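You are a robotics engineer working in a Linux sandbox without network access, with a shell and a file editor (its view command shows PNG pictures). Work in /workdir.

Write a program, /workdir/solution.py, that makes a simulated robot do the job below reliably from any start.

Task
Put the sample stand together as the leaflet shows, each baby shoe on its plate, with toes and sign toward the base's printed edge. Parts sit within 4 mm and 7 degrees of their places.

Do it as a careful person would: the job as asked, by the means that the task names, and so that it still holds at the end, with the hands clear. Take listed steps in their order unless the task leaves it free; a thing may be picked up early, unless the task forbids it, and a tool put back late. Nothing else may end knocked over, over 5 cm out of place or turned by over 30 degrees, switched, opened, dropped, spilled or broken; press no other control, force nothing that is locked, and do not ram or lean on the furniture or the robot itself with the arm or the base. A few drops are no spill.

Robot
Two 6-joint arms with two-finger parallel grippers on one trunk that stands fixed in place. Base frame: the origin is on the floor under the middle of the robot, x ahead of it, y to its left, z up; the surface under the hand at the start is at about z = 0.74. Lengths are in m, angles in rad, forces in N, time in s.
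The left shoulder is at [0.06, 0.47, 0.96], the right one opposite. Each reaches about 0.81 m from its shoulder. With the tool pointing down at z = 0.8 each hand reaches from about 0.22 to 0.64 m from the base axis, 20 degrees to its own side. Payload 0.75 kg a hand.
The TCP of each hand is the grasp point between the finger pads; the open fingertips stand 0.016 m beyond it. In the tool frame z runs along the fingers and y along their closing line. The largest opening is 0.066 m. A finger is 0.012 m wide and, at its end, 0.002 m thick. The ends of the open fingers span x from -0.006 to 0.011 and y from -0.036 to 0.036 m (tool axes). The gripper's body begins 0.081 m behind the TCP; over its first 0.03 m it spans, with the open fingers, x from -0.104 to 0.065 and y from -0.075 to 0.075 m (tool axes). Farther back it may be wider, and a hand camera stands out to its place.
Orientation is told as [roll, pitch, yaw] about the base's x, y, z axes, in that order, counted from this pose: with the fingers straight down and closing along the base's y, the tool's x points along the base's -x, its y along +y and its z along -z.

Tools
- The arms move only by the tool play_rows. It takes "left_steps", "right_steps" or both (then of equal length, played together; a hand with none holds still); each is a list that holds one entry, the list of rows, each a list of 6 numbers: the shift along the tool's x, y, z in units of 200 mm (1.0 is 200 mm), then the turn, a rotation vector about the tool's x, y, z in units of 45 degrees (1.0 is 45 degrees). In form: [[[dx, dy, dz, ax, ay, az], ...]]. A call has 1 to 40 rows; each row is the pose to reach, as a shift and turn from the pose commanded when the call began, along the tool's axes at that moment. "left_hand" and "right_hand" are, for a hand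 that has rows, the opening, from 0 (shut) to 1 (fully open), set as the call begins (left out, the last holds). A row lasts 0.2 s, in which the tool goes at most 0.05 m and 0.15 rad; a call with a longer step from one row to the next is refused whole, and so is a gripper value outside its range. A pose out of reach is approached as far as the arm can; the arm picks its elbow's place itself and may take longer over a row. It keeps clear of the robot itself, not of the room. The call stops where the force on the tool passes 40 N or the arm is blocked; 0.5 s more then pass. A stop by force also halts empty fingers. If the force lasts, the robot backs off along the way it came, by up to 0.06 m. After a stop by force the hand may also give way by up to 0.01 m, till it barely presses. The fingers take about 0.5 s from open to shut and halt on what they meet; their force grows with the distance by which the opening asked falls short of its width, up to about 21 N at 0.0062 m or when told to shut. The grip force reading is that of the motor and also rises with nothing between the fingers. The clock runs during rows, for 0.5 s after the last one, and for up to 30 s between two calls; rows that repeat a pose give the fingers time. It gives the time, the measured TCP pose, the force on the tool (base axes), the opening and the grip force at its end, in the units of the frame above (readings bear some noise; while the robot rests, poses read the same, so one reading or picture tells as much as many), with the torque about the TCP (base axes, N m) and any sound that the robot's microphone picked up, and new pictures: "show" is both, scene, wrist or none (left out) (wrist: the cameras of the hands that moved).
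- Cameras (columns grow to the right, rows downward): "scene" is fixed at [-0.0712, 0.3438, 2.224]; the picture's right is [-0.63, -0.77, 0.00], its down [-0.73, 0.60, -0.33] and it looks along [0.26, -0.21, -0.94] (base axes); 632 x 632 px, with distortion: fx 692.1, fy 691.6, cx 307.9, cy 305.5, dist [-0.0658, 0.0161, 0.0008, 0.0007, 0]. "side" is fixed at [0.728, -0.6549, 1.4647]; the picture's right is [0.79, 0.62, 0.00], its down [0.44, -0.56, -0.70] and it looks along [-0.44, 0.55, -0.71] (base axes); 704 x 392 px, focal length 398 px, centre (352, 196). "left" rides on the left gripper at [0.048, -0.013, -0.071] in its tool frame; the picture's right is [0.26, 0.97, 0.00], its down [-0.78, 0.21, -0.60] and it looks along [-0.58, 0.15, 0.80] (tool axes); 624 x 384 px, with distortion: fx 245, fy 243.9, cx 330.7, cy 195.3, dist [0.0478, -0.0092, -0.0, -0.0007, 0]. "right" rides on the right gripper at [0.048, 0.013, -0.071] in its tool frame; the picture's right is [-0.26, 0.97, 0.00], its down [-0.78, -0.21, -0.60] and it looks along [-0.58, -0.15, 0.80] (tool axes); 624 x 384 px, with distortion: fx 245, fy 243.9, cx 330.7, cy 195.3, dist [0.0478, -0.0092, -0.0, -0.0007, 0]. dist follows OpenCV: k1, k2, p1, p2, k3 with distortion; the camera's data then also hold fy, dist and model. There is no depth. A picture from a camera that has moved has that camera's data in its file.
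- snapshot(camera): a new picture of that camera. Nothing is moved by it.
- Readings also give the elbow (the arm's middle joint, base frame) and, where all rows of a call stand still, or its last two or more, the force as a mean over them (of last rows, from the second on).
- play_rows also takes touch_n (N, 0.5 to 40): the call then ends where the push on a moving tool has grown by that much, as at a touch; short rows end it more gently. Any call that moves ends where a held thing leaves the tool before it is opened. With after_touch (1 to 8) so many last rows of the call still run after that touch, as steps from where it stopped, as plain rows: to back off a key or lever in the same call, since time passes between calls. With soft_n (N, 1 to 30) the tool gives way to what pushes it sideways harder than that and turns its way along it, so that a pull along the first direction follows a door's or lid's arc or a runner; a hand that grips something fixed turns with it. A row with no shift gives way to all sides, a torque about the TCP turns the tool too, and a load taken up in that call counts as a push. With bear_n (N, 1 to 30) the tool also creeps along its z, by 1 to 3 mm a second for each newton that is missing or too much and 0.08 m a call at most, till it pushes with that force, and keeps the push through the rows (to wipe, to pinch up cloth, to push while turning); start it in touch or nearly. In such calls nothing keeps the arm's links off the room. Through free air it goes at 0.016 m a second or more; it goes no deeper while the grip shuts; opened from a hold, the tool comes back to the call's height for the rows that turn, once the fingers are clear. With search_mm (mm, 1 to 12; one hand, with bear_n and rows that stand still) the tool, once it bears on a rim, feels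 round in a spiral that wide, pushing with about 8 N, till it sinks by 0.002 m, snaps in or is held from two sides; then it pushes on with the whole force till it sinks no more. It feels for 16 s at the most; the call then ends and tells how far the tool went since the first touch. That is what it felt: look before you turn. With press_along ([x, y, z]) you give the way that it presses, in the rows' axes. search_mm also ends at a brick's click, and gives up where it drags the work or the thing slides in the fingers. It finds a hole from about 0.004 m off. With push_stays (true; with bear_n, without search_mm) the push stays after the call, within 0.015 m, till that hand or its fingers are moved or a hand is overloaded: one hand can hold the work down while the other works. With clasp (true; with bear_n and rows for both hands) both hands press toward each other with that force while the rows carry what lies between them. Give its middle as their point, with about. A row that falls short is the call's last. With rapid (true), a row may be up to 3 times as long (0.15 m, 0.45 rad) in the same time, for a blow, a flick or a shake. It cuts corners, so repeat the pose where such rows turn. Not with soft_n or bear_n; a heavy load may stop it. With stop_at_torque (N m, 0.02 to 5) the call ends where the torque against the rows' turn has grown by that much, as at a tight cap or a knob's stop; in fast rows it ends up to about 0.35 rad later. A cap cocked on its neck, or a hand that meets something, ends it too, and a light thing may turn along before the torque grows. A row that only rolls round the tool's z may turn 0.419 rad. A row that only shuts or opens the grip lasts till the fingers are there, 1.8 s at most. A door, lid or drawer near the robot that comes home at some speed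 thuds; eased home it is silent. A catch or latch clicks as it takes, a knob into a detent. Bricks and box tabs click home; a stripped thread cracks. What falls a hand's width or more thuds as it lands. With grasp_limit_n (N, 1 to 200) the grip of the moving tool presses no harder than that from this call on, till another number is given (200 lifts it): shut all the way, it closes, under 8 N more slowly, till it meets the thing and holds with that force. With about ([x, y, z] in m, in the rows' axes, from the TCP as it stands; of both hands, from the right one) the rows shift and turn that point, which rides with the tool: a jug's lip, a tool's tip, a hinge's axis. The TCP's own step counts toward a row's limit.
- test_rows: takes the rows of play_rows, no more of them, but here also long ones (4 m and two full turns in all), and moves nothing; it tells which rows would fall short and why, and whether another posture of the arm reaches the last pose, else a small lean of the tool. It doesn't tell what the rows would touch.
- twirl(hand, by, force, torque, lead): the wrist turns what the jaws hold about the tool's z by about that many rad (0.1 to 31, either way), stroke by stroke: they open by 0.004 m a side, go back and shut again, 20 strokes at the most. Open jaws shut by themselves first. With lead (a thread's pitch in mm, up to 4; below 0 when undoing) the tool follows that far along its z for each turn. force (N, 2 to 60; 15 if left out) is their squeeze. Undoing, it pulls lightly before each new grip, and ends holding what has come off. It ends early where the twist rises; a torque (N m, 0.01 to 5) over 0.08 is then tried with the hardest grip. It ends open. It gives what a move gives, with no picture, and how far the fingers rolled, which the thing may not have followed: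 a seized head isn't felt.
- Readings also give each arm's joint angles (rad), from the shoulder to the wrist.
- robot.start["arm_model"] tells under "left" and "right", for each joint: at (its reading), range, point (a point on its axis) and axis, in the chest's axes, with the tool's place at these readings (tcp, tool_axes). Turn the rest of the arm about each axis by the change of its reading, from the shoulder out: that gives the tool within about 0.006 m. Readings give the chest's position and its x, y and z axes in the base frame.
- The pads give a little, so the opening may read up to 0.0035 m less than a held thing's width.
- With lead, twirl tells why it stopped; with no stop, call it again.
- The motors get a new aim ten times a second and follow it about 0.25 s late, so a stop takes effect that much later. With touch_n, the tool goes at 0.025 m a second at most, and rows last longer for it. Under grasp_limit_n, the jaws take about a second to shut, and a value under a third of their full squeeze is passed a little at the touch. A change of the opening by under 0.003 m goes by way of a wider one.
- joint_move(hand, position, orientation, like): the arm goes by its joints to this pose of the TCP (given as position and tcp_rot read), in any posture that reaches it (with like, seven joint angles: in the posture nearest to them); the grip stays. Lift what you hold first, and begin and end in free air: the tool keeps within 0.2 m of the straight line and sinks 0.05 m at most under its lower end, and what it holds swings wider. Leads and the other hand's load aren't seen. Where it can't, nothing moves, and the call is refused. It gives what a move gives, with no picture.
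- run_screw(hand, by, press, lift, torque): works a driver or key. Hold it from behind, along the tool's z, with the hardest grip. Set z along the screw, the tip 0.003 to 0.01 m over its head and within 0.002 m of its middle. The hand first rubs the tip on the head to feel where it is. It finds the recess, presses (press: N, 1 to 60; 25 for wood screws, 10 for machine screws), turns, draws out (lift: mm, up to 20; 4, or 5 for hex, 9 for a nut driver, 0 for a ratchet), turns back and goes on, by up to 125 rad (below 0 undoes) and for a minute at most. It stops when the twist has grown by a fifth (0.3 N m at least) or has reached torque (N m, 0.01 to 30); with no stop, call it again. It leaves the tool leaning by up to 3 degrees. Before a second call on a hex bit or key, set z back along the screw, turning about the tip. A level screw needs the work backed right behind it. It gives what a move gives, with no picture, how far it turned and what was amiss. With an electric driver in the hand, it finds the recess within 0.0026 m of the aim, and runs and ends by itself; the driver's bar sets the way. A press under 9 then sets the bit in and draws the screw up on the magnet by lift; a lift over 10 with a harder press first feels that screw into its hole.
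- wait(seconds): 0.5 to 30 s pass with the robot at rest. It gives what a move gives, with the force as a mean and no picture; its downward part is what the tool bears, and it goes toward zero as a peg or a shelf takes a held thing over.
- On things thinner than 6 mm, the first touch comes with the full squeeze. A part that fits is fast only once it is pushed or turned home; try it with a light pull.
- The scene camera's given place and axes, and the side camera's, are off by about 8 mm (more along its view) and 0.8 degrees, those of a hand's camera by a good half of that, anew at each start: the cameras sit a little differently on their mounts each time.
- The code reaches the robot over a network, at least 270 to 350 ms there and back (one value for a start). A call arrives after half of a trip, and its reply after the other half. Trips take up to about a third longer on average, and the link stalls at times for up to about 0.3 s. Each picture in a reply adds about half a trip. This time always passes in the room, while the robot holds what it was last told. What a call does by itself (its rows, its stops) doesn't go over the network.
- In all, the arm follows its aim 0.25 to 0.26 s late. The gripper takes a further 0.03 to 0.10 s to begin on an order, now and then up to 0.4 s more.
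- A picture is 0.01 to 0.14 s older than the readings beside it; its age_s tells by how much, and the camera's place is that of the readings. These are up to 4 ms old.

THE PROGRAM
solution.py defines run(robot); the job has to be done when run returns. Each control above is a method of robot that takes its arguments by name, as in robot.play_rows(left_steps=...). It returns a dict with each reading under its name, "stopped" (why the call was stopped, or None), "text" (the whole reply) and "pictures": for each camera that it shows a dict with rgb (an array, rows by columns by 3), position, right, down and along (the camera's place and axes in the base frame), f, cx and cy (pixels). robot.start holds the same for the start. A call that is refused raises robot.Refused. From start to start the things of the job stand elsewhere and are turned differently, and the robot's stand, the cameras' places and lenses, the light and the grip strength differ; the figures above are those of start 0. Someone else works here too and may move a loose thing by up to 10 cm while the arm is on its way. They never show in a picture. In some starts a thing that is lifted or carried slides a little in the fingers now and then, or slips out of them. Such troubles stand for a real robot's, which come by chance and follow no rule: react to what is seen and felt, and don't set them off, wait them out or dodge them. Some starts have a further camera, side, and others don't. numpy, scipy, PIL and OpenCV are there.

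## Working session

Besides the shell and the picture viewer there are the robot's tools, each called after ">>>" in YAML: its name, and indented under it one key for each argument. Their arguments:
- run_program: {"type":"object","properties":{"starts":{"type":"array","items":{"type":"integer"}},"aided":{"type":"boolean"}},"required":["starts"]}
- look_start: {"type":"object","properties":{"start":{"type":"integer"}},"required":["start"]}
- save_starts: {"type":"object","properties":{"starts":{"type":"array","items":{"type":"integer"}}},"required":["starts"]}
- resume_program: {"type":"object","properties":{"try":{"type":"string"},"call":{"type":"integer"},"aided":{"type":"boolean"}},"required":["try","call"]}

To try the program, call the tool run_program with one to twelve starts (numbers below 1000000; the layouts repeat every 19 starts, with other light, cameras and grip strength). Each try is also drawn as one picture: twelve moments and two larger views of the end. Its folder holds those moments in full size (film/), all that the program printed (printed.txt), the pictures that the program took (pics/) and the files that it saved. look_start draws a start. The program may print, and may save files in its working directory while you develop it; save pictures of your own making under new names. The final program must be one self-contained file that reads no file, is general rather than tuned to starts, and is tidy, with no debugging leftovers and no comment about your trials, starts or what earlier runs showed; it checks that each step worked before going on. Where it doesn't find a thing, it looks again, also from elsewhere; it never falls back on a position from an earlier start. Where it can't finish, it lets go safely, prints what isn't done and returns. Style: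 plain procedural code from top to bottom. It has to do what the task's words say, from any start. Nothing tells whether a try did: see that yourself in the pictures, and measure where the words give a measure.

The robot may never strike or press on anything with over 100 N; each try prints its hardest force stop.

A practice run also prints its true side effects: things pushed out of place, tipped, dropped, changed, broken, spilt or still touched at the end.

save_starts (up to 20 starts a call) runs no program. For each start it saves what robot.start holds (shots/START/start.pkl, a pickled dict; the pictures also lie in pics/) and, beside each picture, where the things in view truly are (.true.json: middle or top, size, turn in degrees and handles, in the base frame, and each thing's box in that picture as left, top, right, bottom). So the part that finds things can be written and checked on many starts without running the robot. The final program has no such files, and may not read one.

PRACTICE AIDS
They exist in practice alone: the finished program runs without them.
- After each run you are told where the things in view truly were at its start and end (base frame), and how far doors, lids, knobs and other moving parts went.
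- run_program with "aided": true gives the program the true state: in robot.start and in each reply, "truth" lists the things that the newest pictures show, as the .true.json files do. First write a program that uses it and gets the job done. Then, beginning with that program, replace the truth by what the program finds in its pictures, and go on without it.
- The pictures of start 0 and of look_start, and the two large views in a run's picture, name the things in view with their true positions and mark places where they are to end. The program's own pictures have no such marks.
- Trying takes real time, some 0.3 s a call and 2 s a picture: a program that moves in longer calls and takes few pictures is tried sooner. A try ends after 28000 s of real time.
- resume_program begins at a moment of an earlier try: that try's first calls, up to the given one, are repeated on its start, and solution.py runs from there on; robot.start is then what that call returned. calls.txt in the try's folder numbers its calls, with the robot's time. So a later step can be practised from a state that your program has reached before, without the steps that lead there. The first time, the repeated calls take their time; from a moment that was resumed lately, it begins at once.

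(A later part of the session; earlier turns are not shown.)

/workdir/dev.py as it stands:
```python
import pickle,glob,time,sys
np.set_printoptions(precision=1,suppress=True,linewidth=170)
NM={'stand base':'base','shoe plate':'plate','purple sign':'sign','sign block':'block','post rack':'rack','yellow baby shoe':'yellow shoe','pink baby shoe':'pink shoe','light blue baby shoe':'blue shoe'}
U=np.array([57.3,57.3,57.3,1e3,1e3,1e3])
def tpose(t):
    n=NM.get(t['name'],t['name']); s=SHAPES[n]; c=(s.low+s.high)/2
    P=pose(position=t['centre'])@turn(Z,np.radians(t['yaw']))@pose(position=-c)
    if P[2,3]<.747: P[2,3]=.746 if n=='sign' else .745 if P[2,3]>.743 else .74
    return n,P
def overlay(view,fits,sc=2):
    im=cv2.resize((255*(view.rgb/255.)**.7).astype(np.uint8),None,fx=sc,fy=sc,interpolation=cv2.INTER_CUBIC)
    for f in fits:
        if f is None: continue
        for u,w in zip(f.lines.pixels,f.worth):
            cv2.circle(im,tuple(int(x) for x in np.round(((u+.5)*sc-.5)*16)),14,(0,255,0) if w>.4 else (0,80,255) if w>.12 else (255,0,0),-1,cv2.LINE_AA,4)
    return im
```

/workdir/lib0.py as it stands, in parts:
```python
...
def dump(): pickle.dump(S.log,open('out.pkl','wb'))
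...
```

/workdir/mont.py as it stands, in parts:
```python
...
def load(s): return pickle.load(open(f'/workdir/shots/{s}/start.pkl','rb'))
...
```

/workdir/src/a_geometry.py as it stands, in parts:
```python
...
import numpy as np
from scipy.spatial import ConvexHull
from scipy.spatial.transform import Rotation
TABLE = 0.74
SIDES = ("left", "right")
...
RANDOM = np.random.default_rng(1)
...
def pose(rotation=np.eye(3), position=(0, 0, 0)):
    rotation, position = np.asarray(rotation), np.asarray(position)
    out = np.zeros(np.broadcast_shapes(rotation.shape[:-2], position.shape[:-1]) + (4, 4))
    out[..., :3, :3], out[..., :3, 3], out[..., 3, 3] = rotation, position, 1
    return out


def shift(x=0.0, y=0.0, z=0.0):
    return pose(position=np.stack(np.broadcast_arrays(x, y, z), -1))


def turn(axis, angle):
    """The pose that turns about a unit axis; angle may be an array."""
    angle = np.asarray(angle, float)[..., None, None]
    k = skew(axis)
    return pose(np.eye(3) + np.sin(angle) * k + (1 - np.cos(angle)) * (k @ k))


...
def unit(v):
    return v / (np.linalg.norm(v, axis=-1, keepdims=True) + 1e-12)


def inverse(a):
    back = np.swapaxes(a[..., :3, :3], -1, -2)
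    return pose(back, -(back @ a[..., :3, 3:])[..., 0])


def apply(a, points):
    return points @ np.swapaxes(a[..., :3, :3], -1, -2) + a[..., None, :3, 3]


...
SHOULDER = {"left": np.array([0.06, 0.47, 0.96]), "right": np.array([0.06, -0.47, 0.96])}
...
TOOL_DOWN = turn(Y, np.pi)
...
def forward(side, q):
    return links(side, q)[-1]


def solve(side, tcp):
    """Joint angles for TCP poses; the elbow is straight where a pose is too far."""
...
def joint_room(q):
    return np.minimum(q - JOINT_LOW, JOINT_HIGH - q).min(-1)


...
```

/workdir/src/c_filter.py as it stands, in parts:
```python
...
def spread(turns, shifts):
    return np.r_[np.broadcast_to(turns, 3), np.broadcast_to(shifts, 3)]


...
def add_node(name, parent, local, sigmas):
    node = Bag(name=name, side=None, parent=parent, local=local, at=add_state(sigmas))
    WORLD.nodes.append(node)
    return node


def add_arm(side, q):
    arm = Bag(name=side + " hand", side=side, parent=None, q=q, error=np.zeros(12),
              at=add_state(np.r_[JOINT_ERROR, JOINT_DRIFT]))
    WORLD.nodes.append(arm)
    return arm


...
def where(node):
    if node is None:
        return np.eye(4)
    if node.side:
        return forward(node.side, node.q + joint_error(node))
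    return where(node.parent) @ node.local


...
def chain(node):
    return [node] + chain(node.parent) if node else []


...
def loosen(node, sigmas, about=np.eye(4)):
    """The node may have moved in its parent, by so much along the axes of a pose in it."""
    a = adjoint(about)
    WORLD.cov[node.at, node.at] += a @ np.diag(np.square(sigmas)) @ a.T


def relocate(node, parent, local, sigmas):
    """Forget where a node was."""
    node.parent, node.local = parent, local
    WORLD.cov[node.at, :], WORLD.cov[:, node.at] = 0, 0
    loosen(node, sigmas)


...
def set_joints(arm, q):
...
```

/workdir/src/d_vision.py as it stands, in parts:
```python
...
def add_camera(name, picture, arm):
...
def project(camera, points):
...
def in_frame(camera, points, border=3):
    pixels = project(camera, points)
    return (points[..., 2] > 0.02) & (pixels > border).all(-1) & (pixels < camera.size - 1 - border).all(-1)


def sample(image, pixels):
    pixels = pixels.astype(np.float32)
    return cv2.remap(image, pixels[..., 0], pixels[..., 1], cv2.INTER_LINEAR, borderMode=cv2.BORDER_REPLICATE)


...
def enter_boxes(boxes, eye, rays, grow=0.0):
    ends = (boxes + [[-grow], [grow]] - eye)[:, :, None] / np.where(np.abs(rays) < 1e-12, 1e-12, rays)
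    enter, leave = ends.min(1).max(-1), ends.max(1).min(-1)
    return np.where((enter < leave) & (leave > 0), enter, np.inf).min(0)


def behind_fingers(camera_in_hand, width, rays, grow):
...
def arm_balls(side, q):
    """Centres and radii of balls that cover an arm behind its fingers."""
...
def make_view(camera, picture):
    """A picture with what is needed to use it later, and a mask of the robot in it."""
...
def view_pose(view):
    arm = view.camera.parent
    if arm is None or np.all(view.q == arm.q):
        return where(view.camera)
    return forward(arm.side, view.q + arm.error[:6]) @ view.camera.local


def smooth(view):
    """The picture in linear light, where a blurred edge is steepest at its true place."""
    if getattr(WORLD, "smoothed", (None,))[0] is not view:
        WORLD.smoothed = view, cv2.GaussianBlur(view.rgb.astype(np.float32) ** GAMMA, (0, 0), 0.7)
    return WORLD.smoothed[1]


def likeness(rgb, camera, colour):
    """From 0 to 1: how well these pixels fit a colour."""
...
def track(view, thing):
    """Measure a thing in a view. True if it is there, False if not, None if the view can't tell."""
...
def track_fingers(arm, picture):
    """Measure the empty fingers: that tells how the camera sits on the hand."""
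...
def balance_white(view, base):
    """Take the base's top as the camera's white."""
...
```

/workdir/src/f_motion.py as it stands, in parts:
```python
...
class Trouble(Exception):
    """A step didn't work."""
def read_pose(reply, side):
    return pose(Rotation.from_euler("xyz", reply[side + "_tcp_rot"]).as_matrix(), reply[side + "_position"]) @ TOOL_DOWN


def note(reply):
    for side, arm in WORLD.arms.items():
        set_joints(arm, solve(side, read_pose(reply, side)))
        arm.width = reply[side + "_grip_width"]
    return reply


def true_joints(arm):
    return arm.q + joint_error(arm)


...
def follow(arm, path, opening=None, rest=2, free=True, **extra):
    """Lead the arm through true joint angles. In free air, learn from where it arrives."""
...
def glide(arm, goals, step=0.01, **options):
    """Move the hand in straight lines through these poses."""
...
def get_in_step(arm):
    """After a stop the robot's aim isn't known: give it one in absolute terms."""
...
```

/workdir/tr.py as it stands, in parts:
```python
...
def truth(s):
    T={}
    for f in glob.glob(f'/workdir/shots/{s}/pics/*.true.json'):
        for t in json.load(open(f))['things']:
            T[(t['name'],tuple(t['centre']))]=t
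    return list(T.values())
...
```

```bash
cd /workdir; cat > src/e_find.py <<'E'
# ---------------------------------------------------------------- finding things

TABLE_AREA = np.array([(0.19, -0.62), (0.93, 1.0)])
UPRIGHT = [np.eye(4)]


def add_thing(name, kind):
    thing = WORLD.things[name] = add_node(name, None, np.eye(4), spread(1e-3, 1e-3))
    thing.kind, thing.shape, thing.known, thing.placed = kind, SHAPES[kind], False, False
    return thing


def middle(thing):
    return apply(where(thing), (thing.shape.low + thing.shape.high)[None] / 2)[0]


def known_depths(view, eye, colour):
    """For each pixel, how far one sees past the known things; nowhere past those of this colour."""
    rays = view.camera.rays @ eye[:3, :3].T
    depth = np.full(len(rays), 9.0)
    for thing in WORLD.things.values():
        if thing.known and thing.kind != "leaflet":
            frame, bounds = inverse(where(thing)), np.array([(thing.shape.low, thing.shape.high)])
            start, ways = apply(frame, eye[None, :3, 3])[0], rays @ frame[:3, :3].T
            near = np.flatnonzero(enter_boxes(bounds, start, ways, 0.003) < 9)
            enter = enter_boxes(thing.shape.boxes, start, ways[near], 0.003)
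            depth[near] = np.minimum(depth[near], np.where((enter < 9) & (thing.shape.colour == colour), 0, enter))
    return cv2.resize(depth.reshape(view.camera.grid).astype(np.float32), None, fx=COARSE, fy=COARSE)


def colour_evidence(views, colour):
    return [(view, view_pose(view), likeness(smooth(view) ** (1 / GAMMA), view.camera, colour).astype(np.float32),
             known_depths(view, view_pose(view), colour)) for view in views]


def colour_layer(evidence, points):
    """How far the views agree that these points have the colour."""
    total, weight = 0.003, 0.01
    for view, eye, like, depth in evidence:
        seen = apply(inverse(eye), points)
        pixels, distance = project(view.camera, seen), np.linalg.norm(seen, axis=-1)
        clear = (seen[..., 2] > 0.03) & (pixels > 1).all(-1) & (pixels < view.camera.size - 2).all(-1)
        clear &= (sample(view.hidden, pixels) < 0.1) & (sample(depth, pixels) > distance - 0.006)
        share = clear * np.minimum(1, (0.3 / distance) ** 2)
        total, weight = total + share * sample(like, pixels), weight + share
    return (total / weight).astype(np.float32)


def likely_places(shape, rest, evidence, area, count):
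    """Poses at which a shape, resting like this on the table, best fills a patch of its colour."""
    corners = apply(rest, shape.corners)
    radius, foot, top = np.hypot(*corners[:, :2].T).max(), max(corners[:, 2].min(), 0), corners[:, 2].max()
    cell = 0.008 if radius > 0.15 else 0.004
    xs, ys = [np.arange(low - radius - 0.02, high + radius + 0.02, cell) for low, high in area.T]
    half = int(radius / cell) + 5
    heights = list(foot + (top - foot) * np.array([0.1, 0.37, 0.63, 0.9] if top - foot > 0.04 else [0.7]))
    heights += [top + 0.015] * int(top - foot > 0.04)
    layers = [colour_layer(evidence, np.stack(np.meshgrid(xs, ys, [TABLE + z]), -1)[:, :, 0]) for z in heights]
    patch = np.stack(np.meshgrid(*[np.arange(-half, half + 1) * cell] * 2, [0.0]), -1)[:, :, 0]
    cuts = []
    for z in heights:
        local = apply(inverse(rest), patch + Z * min(z, top - 0.003))
        inside = np.min([(local @ p[:, :3].T + p[:, 3]).max(-1) for p in shape.planes], 0) < cell / 2
        cuts.append(inside.astype(np.float32))
    yaws, scores = np.arange(0, 360, 10 if radius > 0.03 else 30), []
    for yaw in yaws:
        spin, score = cv2.getRotationMatrix2D((half, half), -float(yaw), 1), 0
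        for z, layer, cut in zip(heights, layers, cuts):
            inside = cv2.warpAffine(cut, spin, cut.shape)
            ring = cv2.dilate(inside, np.ones((9, 9))) - cv2.dilate(inside, np.ones((3, 3)))
            kernel = -inside / (inside.sum() + 1e-6) / 2 if z > top else inside / (inside.sum() + 1e-6) - ring / (ring.sum() + 1e-6)
            score = score + cv2.filter2D(layer, -1, kernel)
        scores.append(score / min(len(heights), 4))
    scores = np.array(scores)
    scores[:, (ys < area[0, 1]) | (ys > area[1, 1])] = scores[:, :, (xs < area[0, 0]) | (xs > area[1, 0])] = 0
    places, gap = [], int(np.clip(radius * 0.4, 0.02, 0.06) / cell)
    for _ in range(count):
        k, row, column = np.unravel_index(scores.argmax(), scores.shape)
        if scores[k, row, column] < 0.12:
            break
        places.append((scores[k, row, column], shift(xs[column], ys[row], TABLE) @ turn(Z, np.radians(yaws[k])), rest))
        scores[:, max(row - gap, 0):row + gap + 1, max(column - gap, 0):column + gap + 1] = 0
    return places


def remember():
    return WORLD.cov.copy(), [(n, n.parent, (n.error if n.side else n.local).copy(), n.side and n.q) for n in WORLD.nodes]


def recall(memory):
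    WORLD.cov = memory[0].copy()
    for node, parent, value, q in memory[1]:
        node.parent = parent
        if node.side:
            node.error, node.q = value.copy(), q
        else:
            node.local = value.copy()


def track_in(views, thing):
    """Measure a thing in earlier views. Gives how well it fits them, from 0 to 1."""
    now = {arm.side: arm.q for arm in WORLD.arms.values()}
    fitted, size = 0.0, 4.0
    for view in views:
        set_joints(view.camera.parent, view.q)
        seen = track(view, thing)
        if seen is not None:
            share = min(thing.fit.size, 40)
            fitted, size = fitted + share * thing.fit.support * (1 if seen else 0.5), size + share
    for side, q in now.items():
        set_joints(WORLD.arms[side], q)
    return fitted / size


def best_views(views, shape, place, count):
    """The views that show most of a shape at this place."""
    worth = []
    for view in views:
        points = apply(inverse(view_pose(view)) @ place, shape.edges[::7, :3])
        clear = in_frame(view.camera, points) & (sample(view.hidden, project(view.camera, points)[None])[0] < 0.1)
        worth.append(clear.mean() ** 2 / np.linalg.norm(points.mean(0)))
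    return [views[k] for k in np.argsort(worth)[::-1][:count] if worth[k] > 0.15]


def locate(thing, views, area=TABLE_AREA, rests=UPRIGHT):
    """Search views for a thing and take in the best place that holds up. False if none does."""
    thing.known = False
    evidence = colour_evidence(views, thing.shape.colour)
    places = [p for rest in rests for p in likely_places(thing.shape, rest, evidence, area, 3)]
    places = sorted(places, key=lambda p: -p[0])[:3 + len(rests)]
    before, best = remember(), (NEEDED_SUPPORT[thing.shape.colour] + 0.08, None)
    for score, spot, rest in places:
        chosen = best_views(views, thing.shape, spot @ rest, 3)
        square = thing.kind in POST_LENGTH and rest is UPRIGHT[0]
        for spin in (0, np.pi / 4) if square else (0, np.pi / 3, -np.pi / 3) if thing.kind == "sign post" else (0, np.pi):
            relocate(thing, None, spot @ turn(Z, spin) @ rest, spread(0, 0))
            level = (0.002, 0.003 if thing.kind in POST_LENGTH or thing.kind == "sign" else 0.0003) if rest is UPRIGHT[0] else (0.1, 0.008)
            swing, slide = 0.3 if "post" in thing.kind else 0.08, 0.012 if thing.shape.colour == "white" else 0.005
            loosen(thing, spread((level[0], level[0], swing), (slide, slide, level[1])), inverse(rest))
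            support = track_in(chosen, thing) + 0.3 * (score - places[0][0])
            if support > best[0]:
                best = support, remember()
            recall(before)
    thing.support = best[0]
    if best[1]:
        recall(best[1])
        thing.known = True
    return thing.known


E
cat > src/g_room.py <<'E'
# ---------------------------------------------------------------- keeping clear

# Rows of z, radius, y and the xs of balls that fill one finger of the shut hand (mm).
FINGER_BALLS = np.array([(x, y, z, r) for z, r, y, xs in [
    (13.5, 2, 1.6, (0.3, 3.5, 6.8)), (7, 3, 3.3, (-1.7, 2.8, 7.3)), (-1, 4.2, 5.4, (-3.5, 2, 7.7)),
    (-10, 6, 8.2, (-5, 1.4, 7.8)), (-22, 8.2, 11.6, (-7.5, 8)), (-37, 11, 16, (-10, 8.5)),
    (-54, 12, 18, (-16, -1, 13)), (-72, 12, 19, (-21, -6, 9))] for x in xs]) / 1000
BODY_BALLS = np.array([(0, y, -104, 30) for y in (-52, -18, 18, 52)] + [
    (52, 10, -86, 25), (52, -10, -86, 25), (-78, 10, -110, 33), (-78, -10, -110, 33), (-45, 0, -118, 32),
    (35, 0, -115, 30), (0, 0, -145, 42), (0, 0, -195, 45)]) / 1000
PARKED = {"left": np.array([0.25, -0.5, 1.9, 0, 1.3, 0]), "right": np.array([-0.25, -0.5, 1.9, 0, 1.3, 0])}


def hand_balls(width):
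    finger = FINGER_BALLS + (0, width / 2, 0, 0)
    return np.vstack([finger, finger * (1, -1, 1, 1), BODY_BALLS])


def skin(shape):
    """Small balls on a shape's edges."""
    points = shape.edges[:, :3]
    points = points[np.unique(np.floor(points / 0.012), axis=0, return_index=True)[1]]
    return np.c_[points, np.full(len(points), 0.002)]


def robot_balls(side, q, width, load=None):
    """Centres (one set for each posture) and radii of balls that cover an arm and its load."""
    balls = hand_balls(width) if load is None else np.vstack([hand_balls(width), load])
    centres, radii = arm_balls(side, q)
    return np.concatenate([apply(forward(side, q), balls[:, :3]), centres[..., 2:13, :]], -2), np.r_[balls[:, 3], radii[2:13]]


def load_of(arm):
    held = [t for t in WORLD.things.values() if t.parent is arm]
    return np.c_[apply(held[0].local, skin(held[0].shape)[:, :3]), skin(held[0].shape)[:, 3]] if held else None


def obstacles(*left_out):
    """Boxes, with their frames, of the furniture and of all that is known and not in a hand."""
    found = [(PEDESTAL, np.eye(4))] + WORLD.unknown
    for thing in WORLD.things.values():
        if thing.known and not chain(thing)[-1].side and not any(thing is t for t in left_out):
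            found.append((LEAFLET_STEPS if thing.kind == "leaflet" else thing.shape.boxes, where(thing)))
    return found


LEAFLET_STEPS = np.array([[(-0.22, -0.105 + 0.0965 * k / 6, 0), (0.22, 0.2, 0.275 * (k + 1) / 6)] for k in range(6)])


def box_gaps(points, boxes):
    beyond = np.maximum(boxes[:, 0] - points[..., None, :], points[..., None, :] - boxes[:, 1])
    return (np.linalg.norm(np.maximum(beyond, 0), axis=-1) + np.minimum(beyond.max(-1), 0)).min(-1)


def clearance(centres, radii, blocks, table=True):
    """For each set of balls, the least gap to the blocks and the table, up to 0.06 m."""
    gaps = np.minimum(centres[..., 2] - radii - TABLE if table else 1 + 0 * centres[..., 2], 0.06)
    radii = np.broadcast_to(radii, gaps.shape)
    for boxes, frame in blocks:
        bounds = apply(frame, box(*np.array([boxes[:, 0].min(0), boxes[:, 1].max(0)]).T))
        near = centres[..., 2] - radii < bounds[:, 2].max() + 0.06
        for axis in (0, 1):
            near &= np.abs(centres[..., axis] - bounds[:, axis].mean()) - radii < np.ptp(bounds[:, axis]) / 2 + 0.06
        if near.any():
            gaps[near] = np.minimum(gaps[near], box_gaps(apply(inverse(frame), centres[near]), boxes) - radii[near])
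    return gaps.min(-1)


def ball_gaps(centres, radii, others, other_radii):
    square = (centres**2).sum(-1)[..., None] + (others**2).sum(-1)[..., None, :] - 2 * centres @ np.swapaxes(others, -1, -2)
    return (np.sqrt(np.maximum(square, 0)) - radii[:, None] - other_radii).min((-1, -2))


def other_arm(arm):
    return WORLD.arms[SIDES[arm.side == "left"]]


def free_room(arm, q, width, blocks):
    """The clearance of an arm, with its load, in these postures."""
    other = other_arm(arm)
    centres, radii = robot_balls(arm.side, q, width, load_of(arm))
    theirs = robot_balls(other.side, true_joints(other), other.width, load_of(other))
    gaps = clearance(centres, radii, blocks)
    if np.linalg.norm(centres[:, 0] - theirs[0][0], axis=-1).min() < 0.45:
        gaps = np.minimum(gaps, ball_gaps(centres, radii, *theirs))
    return gaps


def travel_length(side, a, b):
    ends = robot_balls(side, np.array([a, b]), 0.03)[0]
    return np.linalg.norm(ends[0] - ends[1], axis=-1).max() + 0.06 * np.abs(a - b).max()


def between(side, a, b, step):
    return np.linspace(a, b, int(travel_length(side, a, b) / step) + 2)[1:]


def plan_travel(arm, goal, width):
    """Postures to pass through on a clear way to the goal; it keeps wide of things where it can."""
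    start, blocks = true_joints(arm), obstacles()
    ends = forward(arm.side, np.array([start, goal]))
    stops = [start, goal]
    for end in ends:
        inward = unit((SHOULDER[arm.side] - end[:3, 3]) * (1, 1, 0))
        stops += [solve(arm.side, pose(position=inward * back + Z * up) @ end)
                  for back, up in ((0, 0.04), (0, 0.09), (0.03, 0.15), (0.06, 0.22), (0.12, 0.28), (0.08, 0.06))]
        stops += [solve(arm.side, end @ shift(z=-back)) for back in (0.05, 0.12)]
    for share in np.linspace(0, 1, 5):
        mean = start + (goal - start) * share
        stops += [np.r_[mean[0], lift, bend, 0, 1.3, mean[5]] for lift, bend in ((-0.3, 1.8), (0.1, 1.3), (-0.6, 1.9))]
    stops = np.array(stops)
    room = free_room(arm, stops, width, blocks)
    usable = np.r_[True, True, (room[2:] > 0.008) & (joint_room(stops[2:]) > 0)]
    stops, room = stops[usable], room[usable]
    balls = robot_balls(arm.side, stops, width)[0][:, ::4]
    cost = np.linalg.norm(balls[:, None] - balls, axis=-1).max(-1) + 0.06 * np.abs(stops[:, None] - stops).max(-1) + 0.03
    checked = set()
    while True:
        total, before = dijkstra(np.where(np.isfinite(cost), cost, 0), indices=1, return_predecessors=True)
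        if not np.isfinite(total[0]):
            return None
        route = [0]
        while route[-1] != 1:
            route.append(before[route[-1]])
        legs = [leg for leg in zip(route, route[1:]) if frozenset(leg) not in checked]
        if not legs:
            return stops[route]
        for i, j in legs:
            checked.add(frozenset((i, j)))
            way = between(arm.side, stops[i], stops[j], 0.012)
            gaps = free_room(arm, way, width, blocks)
            gone = np.linspace(0, 1, len(way) + 1)[1:] * len(way) * 0.012
            least = np.minimum(np.minimum(room[i] - 0.002 + 0.1 * gone, room[j] - 0.002 + 0.1 * (gone[-1] - gone)), 0.012)
            cost[i, j] = cost[j, i] = np.inf if (gaps < least).any() else cost[i, j] + 0.15 * np.sum((1 - gaps / 0.06) ** 2)


def travel(arm, goal, opening=None, **options):
    """Take the hand to a pose, or the arm to a posture, by a clear way."""
    goal = solve(arm.side, goal) if goal.ndim == 2 else goal
    route = plan_travel(arm, goal, max(arm.width, opening or 0))
    if route is None or joint_room(goal) < -0.12:
        raise Trouble(f"no clear way for the {arm.name}")
    path = [q for a, b in zip(route, route[1:]) for q in between(arm.side, a, b, 0.04)]
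    if len(path) > 1:
        path = [(route[0] * 2 + path[0]) / 3] + path[:-1] + [(path[-2] + 2 * path[-1]) / 3, path[-1]]
    return follow(arm, path, opening, **options)


E
sed -i 's/^from scipy.spatial import ConvexHull/from scipy.sparse.csgraph import dijkstra\nfrom scipy.spatial import ConvexHull/' src/a_geometry.py
cat > src/h_look.py <<'E'
# ---------------------------------------------------------------- looking


def look(arm, reply=None):
    """Take a picture with a hand's camera and measure all that is known and near."""
    reply = reply or note(WORLD.robot.snapshot(camera=arm.side))
    view = make_view(arm.camera, reply["pictures"][arm.side])
    WORLD.views = WORLD.views[-24:] + [view]
    near = []
    for thing in WORLD.things.values():
        thing.seen = None
        distance = np.linalg.norm(middle(thing) - where(arm.camera)[:3, 3])
        if thing.known and thing.kind not in ("block", "leaflet") and distance < (0.6 if thing.kind == "base" else 0.4):
            near.append((distance - (thing.kind == "base"), thing))
    for _, thing in sorted(near, key=lambda pair: pair[0]):
        thing.seen = track(view, thing)
        if thing.seen and thing.kind == "base":
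            balance_white(view, thing)
    return view


def shows(arm, tcp, points, width):
    """For hand poses and points in the room: whether the camera would see them, and from how far."""
    seen = apply(inverse(tcp @ arm.camera.local), points)
    clear = in_frame(arm.camera, seen, 8)
    clear[clear] = ~behind_fingers(arm.camera.local, width, seen[clear], 0.002)
    return clear, np.linalg.norm(seen, axis=-1)


def choose_viewpoint(arm, points, distances, worth=1.0, avoid=()):
    """A posture from which the camera sees as many of the points as it can; None if there is none."""
    count = 1500
    worth = np.broadcast_to(worth, len(points))
    targets = points[RANDOM.choice(len(points), count, p=worth / worth.sum())]
    tcp = turn(Z, RANDOM.uniform(-np.pi, np.pi, count)) @ turn(Y, RANDOM.normal(0.1, 0.5, count))
    tcp = tcp @ turn(X, RANDOM.normal(0, 0.3, count)) @ TOOL_DOWN
    sight = (tcp @ arm.camera.local)[:, :3, :3] @ unit(np.array([0, -0.35, 1]))
    tcp[:, :3, 3] = targets - sight * RANDOM.uniform(*distances, (count, 1)) - tcp[:, :3, :3] @ arm.camera.local[:3, 3]
    q = solve(arm.side, tcp)
    keep = np.flatnonzero((joint_room(q) > 0.1) & (sight[:, 2] < -0.35))[:250]
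    if len(keep):
        keep = keep[free_room(arm, q[keep], arm.width, obstacles()) > 0.035]
    if not len(keep):
        return None
    q, tcp = q[keep], tcp[keep]
    clear, distance = shows(arm, tcp, points, arm.width)
    value = (clear * np.minimum(1, distances[1] / distance) ** 3) @ worth / worth.sum()
    value *= 1 - 0.04 * np.abs(q - true_joints(arm)).max(1)
    for earlier in avoid:
        value *= 1 - 0.6 * np.exp(-np.sum((q - earlier) ** 2, 1) / 0.8)
    return q[value.argmax()] if value.max() > 0 else None


def look_at(arm, points, distances, worth=1.0, avoid=()):
    q = choose_viewpoint(arm, points, distances, worth, avoid)
    return None if q is None else look(arm, travel(arm, q, show="wrist", rest=3))


def table_points(area, step=0.04):
    return np.stack(np.meshgrid(*[np.arange(low, high, step) for low, high in area.T], [TABLE + 0.02]), -1).reshape(-1, 3)


def survey(area, count, arms):
    """Pictures that between them cover an area of the table."""
    points, views = table_points(area), []
    worth = np.ones(len(points))
    for arm in arms:
        reach = np.hypot(*(points - SHOULDER[arm.side])[:, :2].T)
        for _ in range(count):
            view = look_at(arm, points, (0.25, 0.42), worth * np.where(reach < 0.8, 1, 0.02),
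                           [v.q for v in views if v.camera is arm.camera])
            if view:
                clear, distance = shows(arm, where(arm), points, arm.width)
                worth *= 1 - 0.7 * clear * np.minimum(1, 0.42 / distance) ** 3
                views.append(view)
        if len(arms) > 1:
            travel(arm, PARKED[arm.side])
    return views


def get_ready(robot):
    """Set up the filter, learn how each camera sits on its hand, and park the arms."""
    WORLD.robot, WORLD.cov, WORLD.nodes, WORLD.views = robot, np.zeros((0, 0)), [], []
    WORLD.arms, WORLD.cameras, WORLD.things = {}, {}, {}
    WORLD.unknown = [(np.array([[(0.2, -1, 0), (2, 1.2, 0.93)], [(0.54, -0.6, 0), (2, 0.3, 1.01)]]), np.eye(4))]
    for side in SIDES:
        arm = WORLD.arms[side] = add_arm(side, solve(side, read_pose(robot.start, side)))
        arm.camera, arm.lag = add_camera(side, robot.start["pictures"][side], arm), JOINT_LAG.copy()
        arm.width = robot.start[side + "_grip_width"]
    for side, arm in WORLD.arms.items():
        get_in_step(arm)
        glide(arm, [shift(z=max(1.06 - where(arm)[2, 3], 0.001)) @ where(arm)], 0.03)
        good = 0
        for k, opening in enumerate((0.035, OPENING) * 3):
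            posture = PARKED[side] + (0, 0.3, -0.2, 0, -0.2 * (k // 2), 0.3 * (k // 2))
            good += track_fingers(arm, travel(arm, posture, opening, show="wrist", rest=5)["pictures"][side])
            if good >= 2 and opening == OPENING:
                break
        else:
            raise Trouble(f"the {side} camera doesn't show the fingers")


def find_everything():
    base = add_thing("base", "base")
    for name in ["sign", "block", "leaflet", "yellow shoe", "pink shoe", "blue shoe", "plate 1", "plate 2", "plate 3",
                 "long post", "medium post", "short post", "rack", "sign post"]:
        add_thing(name, "plate" if "plate" in name else name)
    arms, views = list(WORLD.arms.values()), []
    for attempt in range(4):
        views += survey(TABLE_AREA + [(0.04, 0.1), (-0.08, -0.08)], 3 if attempt else 5, arms)
        if not base.known and locate(base, views):
            for arm in arms:
                views += look_over(arm, base, 3)
                travel(arm, PARKED[arm.side])
            for view in best_views(views, base.shape, where(base), len(views)):
                if track_in([view], base) > 0.3:
                    balance_white(view, base)
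        for thing in WORLD.things.values():
            if base.known and not thing.known and thing.kind != "block" and locate(thing, views):
                track_in(best_views(views, thing.shape, where(thing), 6)[3:], thing)
                place_block(thing)
        if all(t.known for t in WORLD.things.values()):
            break
    WORLD.unknown = []
    return views


def look_over(arm, thing, count, distances=(0.2, 0.4)):
    views = []
    for _ in range(count):
        points = apply(where(thing), thing.shape.edges[::4, :3])
        views += filter(None, [look_at(arm, points, distances, avoid=[v.q for v in views])])
    return views


def place_block(sign):
    """The block that the sign stands in is right under it."""
    if sign.kind == "sign" and where(sign)[2, 2] > 0.95:
        block = WORLD.things["block"]
        block.local, block.known = shift(z=TABLE - where(sign)[2, 3]) @ where(sign), True


E
cat >> dev.py <<'E'
def truth_of(th,T):
    c=middle(th); tt=[t for t in T if th.kind==NM.get(t['name'],t['name']) and 'size' in t]
    if not tt: return None
    t=min(tt,key=lambda t:np.linalg.norm(t['centre']-c)); R=where(th); yaw=np.degrees(np.arctan2(R[1,0],R[0,0]))
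    m=90 if th.kind in POST_LENGTH else 180 if th.kind in('sign post','rack','block') else 360
    return (c-t['centre'])*1e3,(yaw-t['yaw']+m/2)%m-m/2,t
def tap(robot):
    """log all replies"""
    WORLD.log=[]; WORLD.truth={}
    def keep(r):
        for t in r.get('truth',[]):
            if 'size' in t: WORLD.truth[t['name'],tuple(t['centre'])]=t
    keep(robot.start)
    R=Bag(start=robot.start,Refused=robot.Refused)
    def wrap(n):
        def f(**k):
            r=getattr(robot,n)(**k); keep(r); WORLD.log.append((n,k,r)); return r
        return f
    for n in('play_rows','snapshot','joint_move','wait'): setattr(R,n,wrap(n))
    return R
E
cat > solution.py <<'E'
import glob
for f in sorted(glob.glob('/workdir/src/[a-h]_*.py')): exec(compile(open(f).read(),f,'exec'))
exec(open('/workdir/dev.py').read())
def run(robot):
    t0=time.time(); robot=tap(robot)
    try:
        get_ready(robot); V=find_everything()
        o=''
        for th in WORLD.things.values():
            e=truth_of(th,WORLD.truth.values()) if th.known else None
            o+=f"{th.name} "+(f"{getattr(th,'support',0):.2f} " if th.known else 'MISSING ')+(f"{np.linalg.norm(e[0]):.0f}/{e[1]:.0f}; " if e else '; ')
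        print(o,len(V),time.time()-t0,time.process_time())
    finally: pickle.dump((robot.start,WORLD.log),open('log.pkl','wb'))
E
```

```text
(no output)
```

>>> run_program:
  starts: [9]
  aided: true

```text
start 9: the program ran to its end; ended at 332 s after 56 calls; force stops 0; side effects: none; picture: runs/012_start9/film.png
truly, at the start (base frame, m): stand base middle [0.462, 0.238, 0.752], turned -94.0 degrees; short post middle [0.464, 0.625, 0.767], turned -83.0 degrees; shoe plate middle [0.382, 0.772, 0.752], turned 121.0 degrees; yellow baby shoe middle [0.389, -0.09, 0.773], turned -102.0 degrees; medium post middle [0.61, 0.504, 0.787], turned -91.0 degrees; shoe plate middle [0.739, 0.57, 0.752], turned -16.0 degrees; pink baby shoe middle [0.478, -0.257, 0.773], turned 136.0 degrees; long post middle [0.611, 0.604, 0.802], turned -91.0 degrees; shoe plate middle [0.424, 0.475, 0.752], turned -82.0 degrees; light blue baby shoe middle [0.383, 0.022, 0.773], turned -84.0 degrees; sign post middle [0.41, 0.558, 0.831], turned -143.0 degrees; purple sign middle [0.55, -0.047, 0.781], turned -116.0 degrees; shoe strap middle [0.391, 0.023, 0.79], turned to -0.0 degrees (shut 0.0, open 110.0); shoe strap middle [0.397, -0.092, 0.79], turned to -0.0 degrees (shut 0.0, open 110.0); shoe strap middle [0.472, -0.262, 0.79], turned to -0.0 degrees (shut 0.0, open 110.0); sign block middle [0.55, -0.047, 0.749], turned -116.0 degrees
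truly, at the end (base frame, m): stand base middle [0.462, 0.238, 0.752], turned -94.0 degrees; short post middle [0.464, 0.625, 0.767], turned -83.0 degrees; shoe plate middle [0.382, 0.772, 0.752], turned 121.0 degrees; yellow baby shoe middle [0.389, -0.09, 0.773], turned -102.0 degrees; medium post middle [0.61, 0.504, 0.787], turned -91.0 degrees; shoe plate middle [0.739, 0.57, 0.752], turned -16.0 degrees; pink baby shoe middle [0.478, -0.257, 0.773], turned 136.0 degrees; long post middle [0.611, 0.604, 0.802], turned -91.0 degrees; shoe plate middle [0.424, 0.475, 0.752], turned -82.0 degrees; light blue baby shoe middle [0.383, 0.022, 0.773], turned -84.0 degrees; sign post middle [0.41, 0.558, 0.831], turned -143.0 degrees; purple sign middle [0.55, -0.047, 0.781], turned -116.0 degrees
truly, parts that move: shoe strap turns from 0 (shut) to 110 (open) degrees: -0 at the start, -0 to -0 on the way, -0 at the end; shoe strap turns from 0 (shut) to 110 (open) degrees: -0 at the start, -0 to -0 on the way, -0 at the end; shoe strap turns from 0 (shut) to 110 (open) degrees: -0 at the start, -0 to -0 on the way, -0 at the end; shoe strap turns from 0 (shut) to 110 (open) degrees: -0 at the start, -0 to -0 on the way, -0 at the end
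base 0.69 6/1; sign 0.41 8/-179; block 0.00 7/1; leaflet MISSING ; yellow shoe 0.61 6/2; pink shoe 0.52 7/1; blue shoe 0.60 6/-0; plate 1 0.64 9/1; plate 2 0.61 6/1; plate 3 0.60 6/1; long post 0.65 9/-1; medium post 0.68 9/2; short post 0.71 8/1; rack 0.51 10/1; sign post 0.63 8/22;  34 292.7061104774475 61.417740202
```

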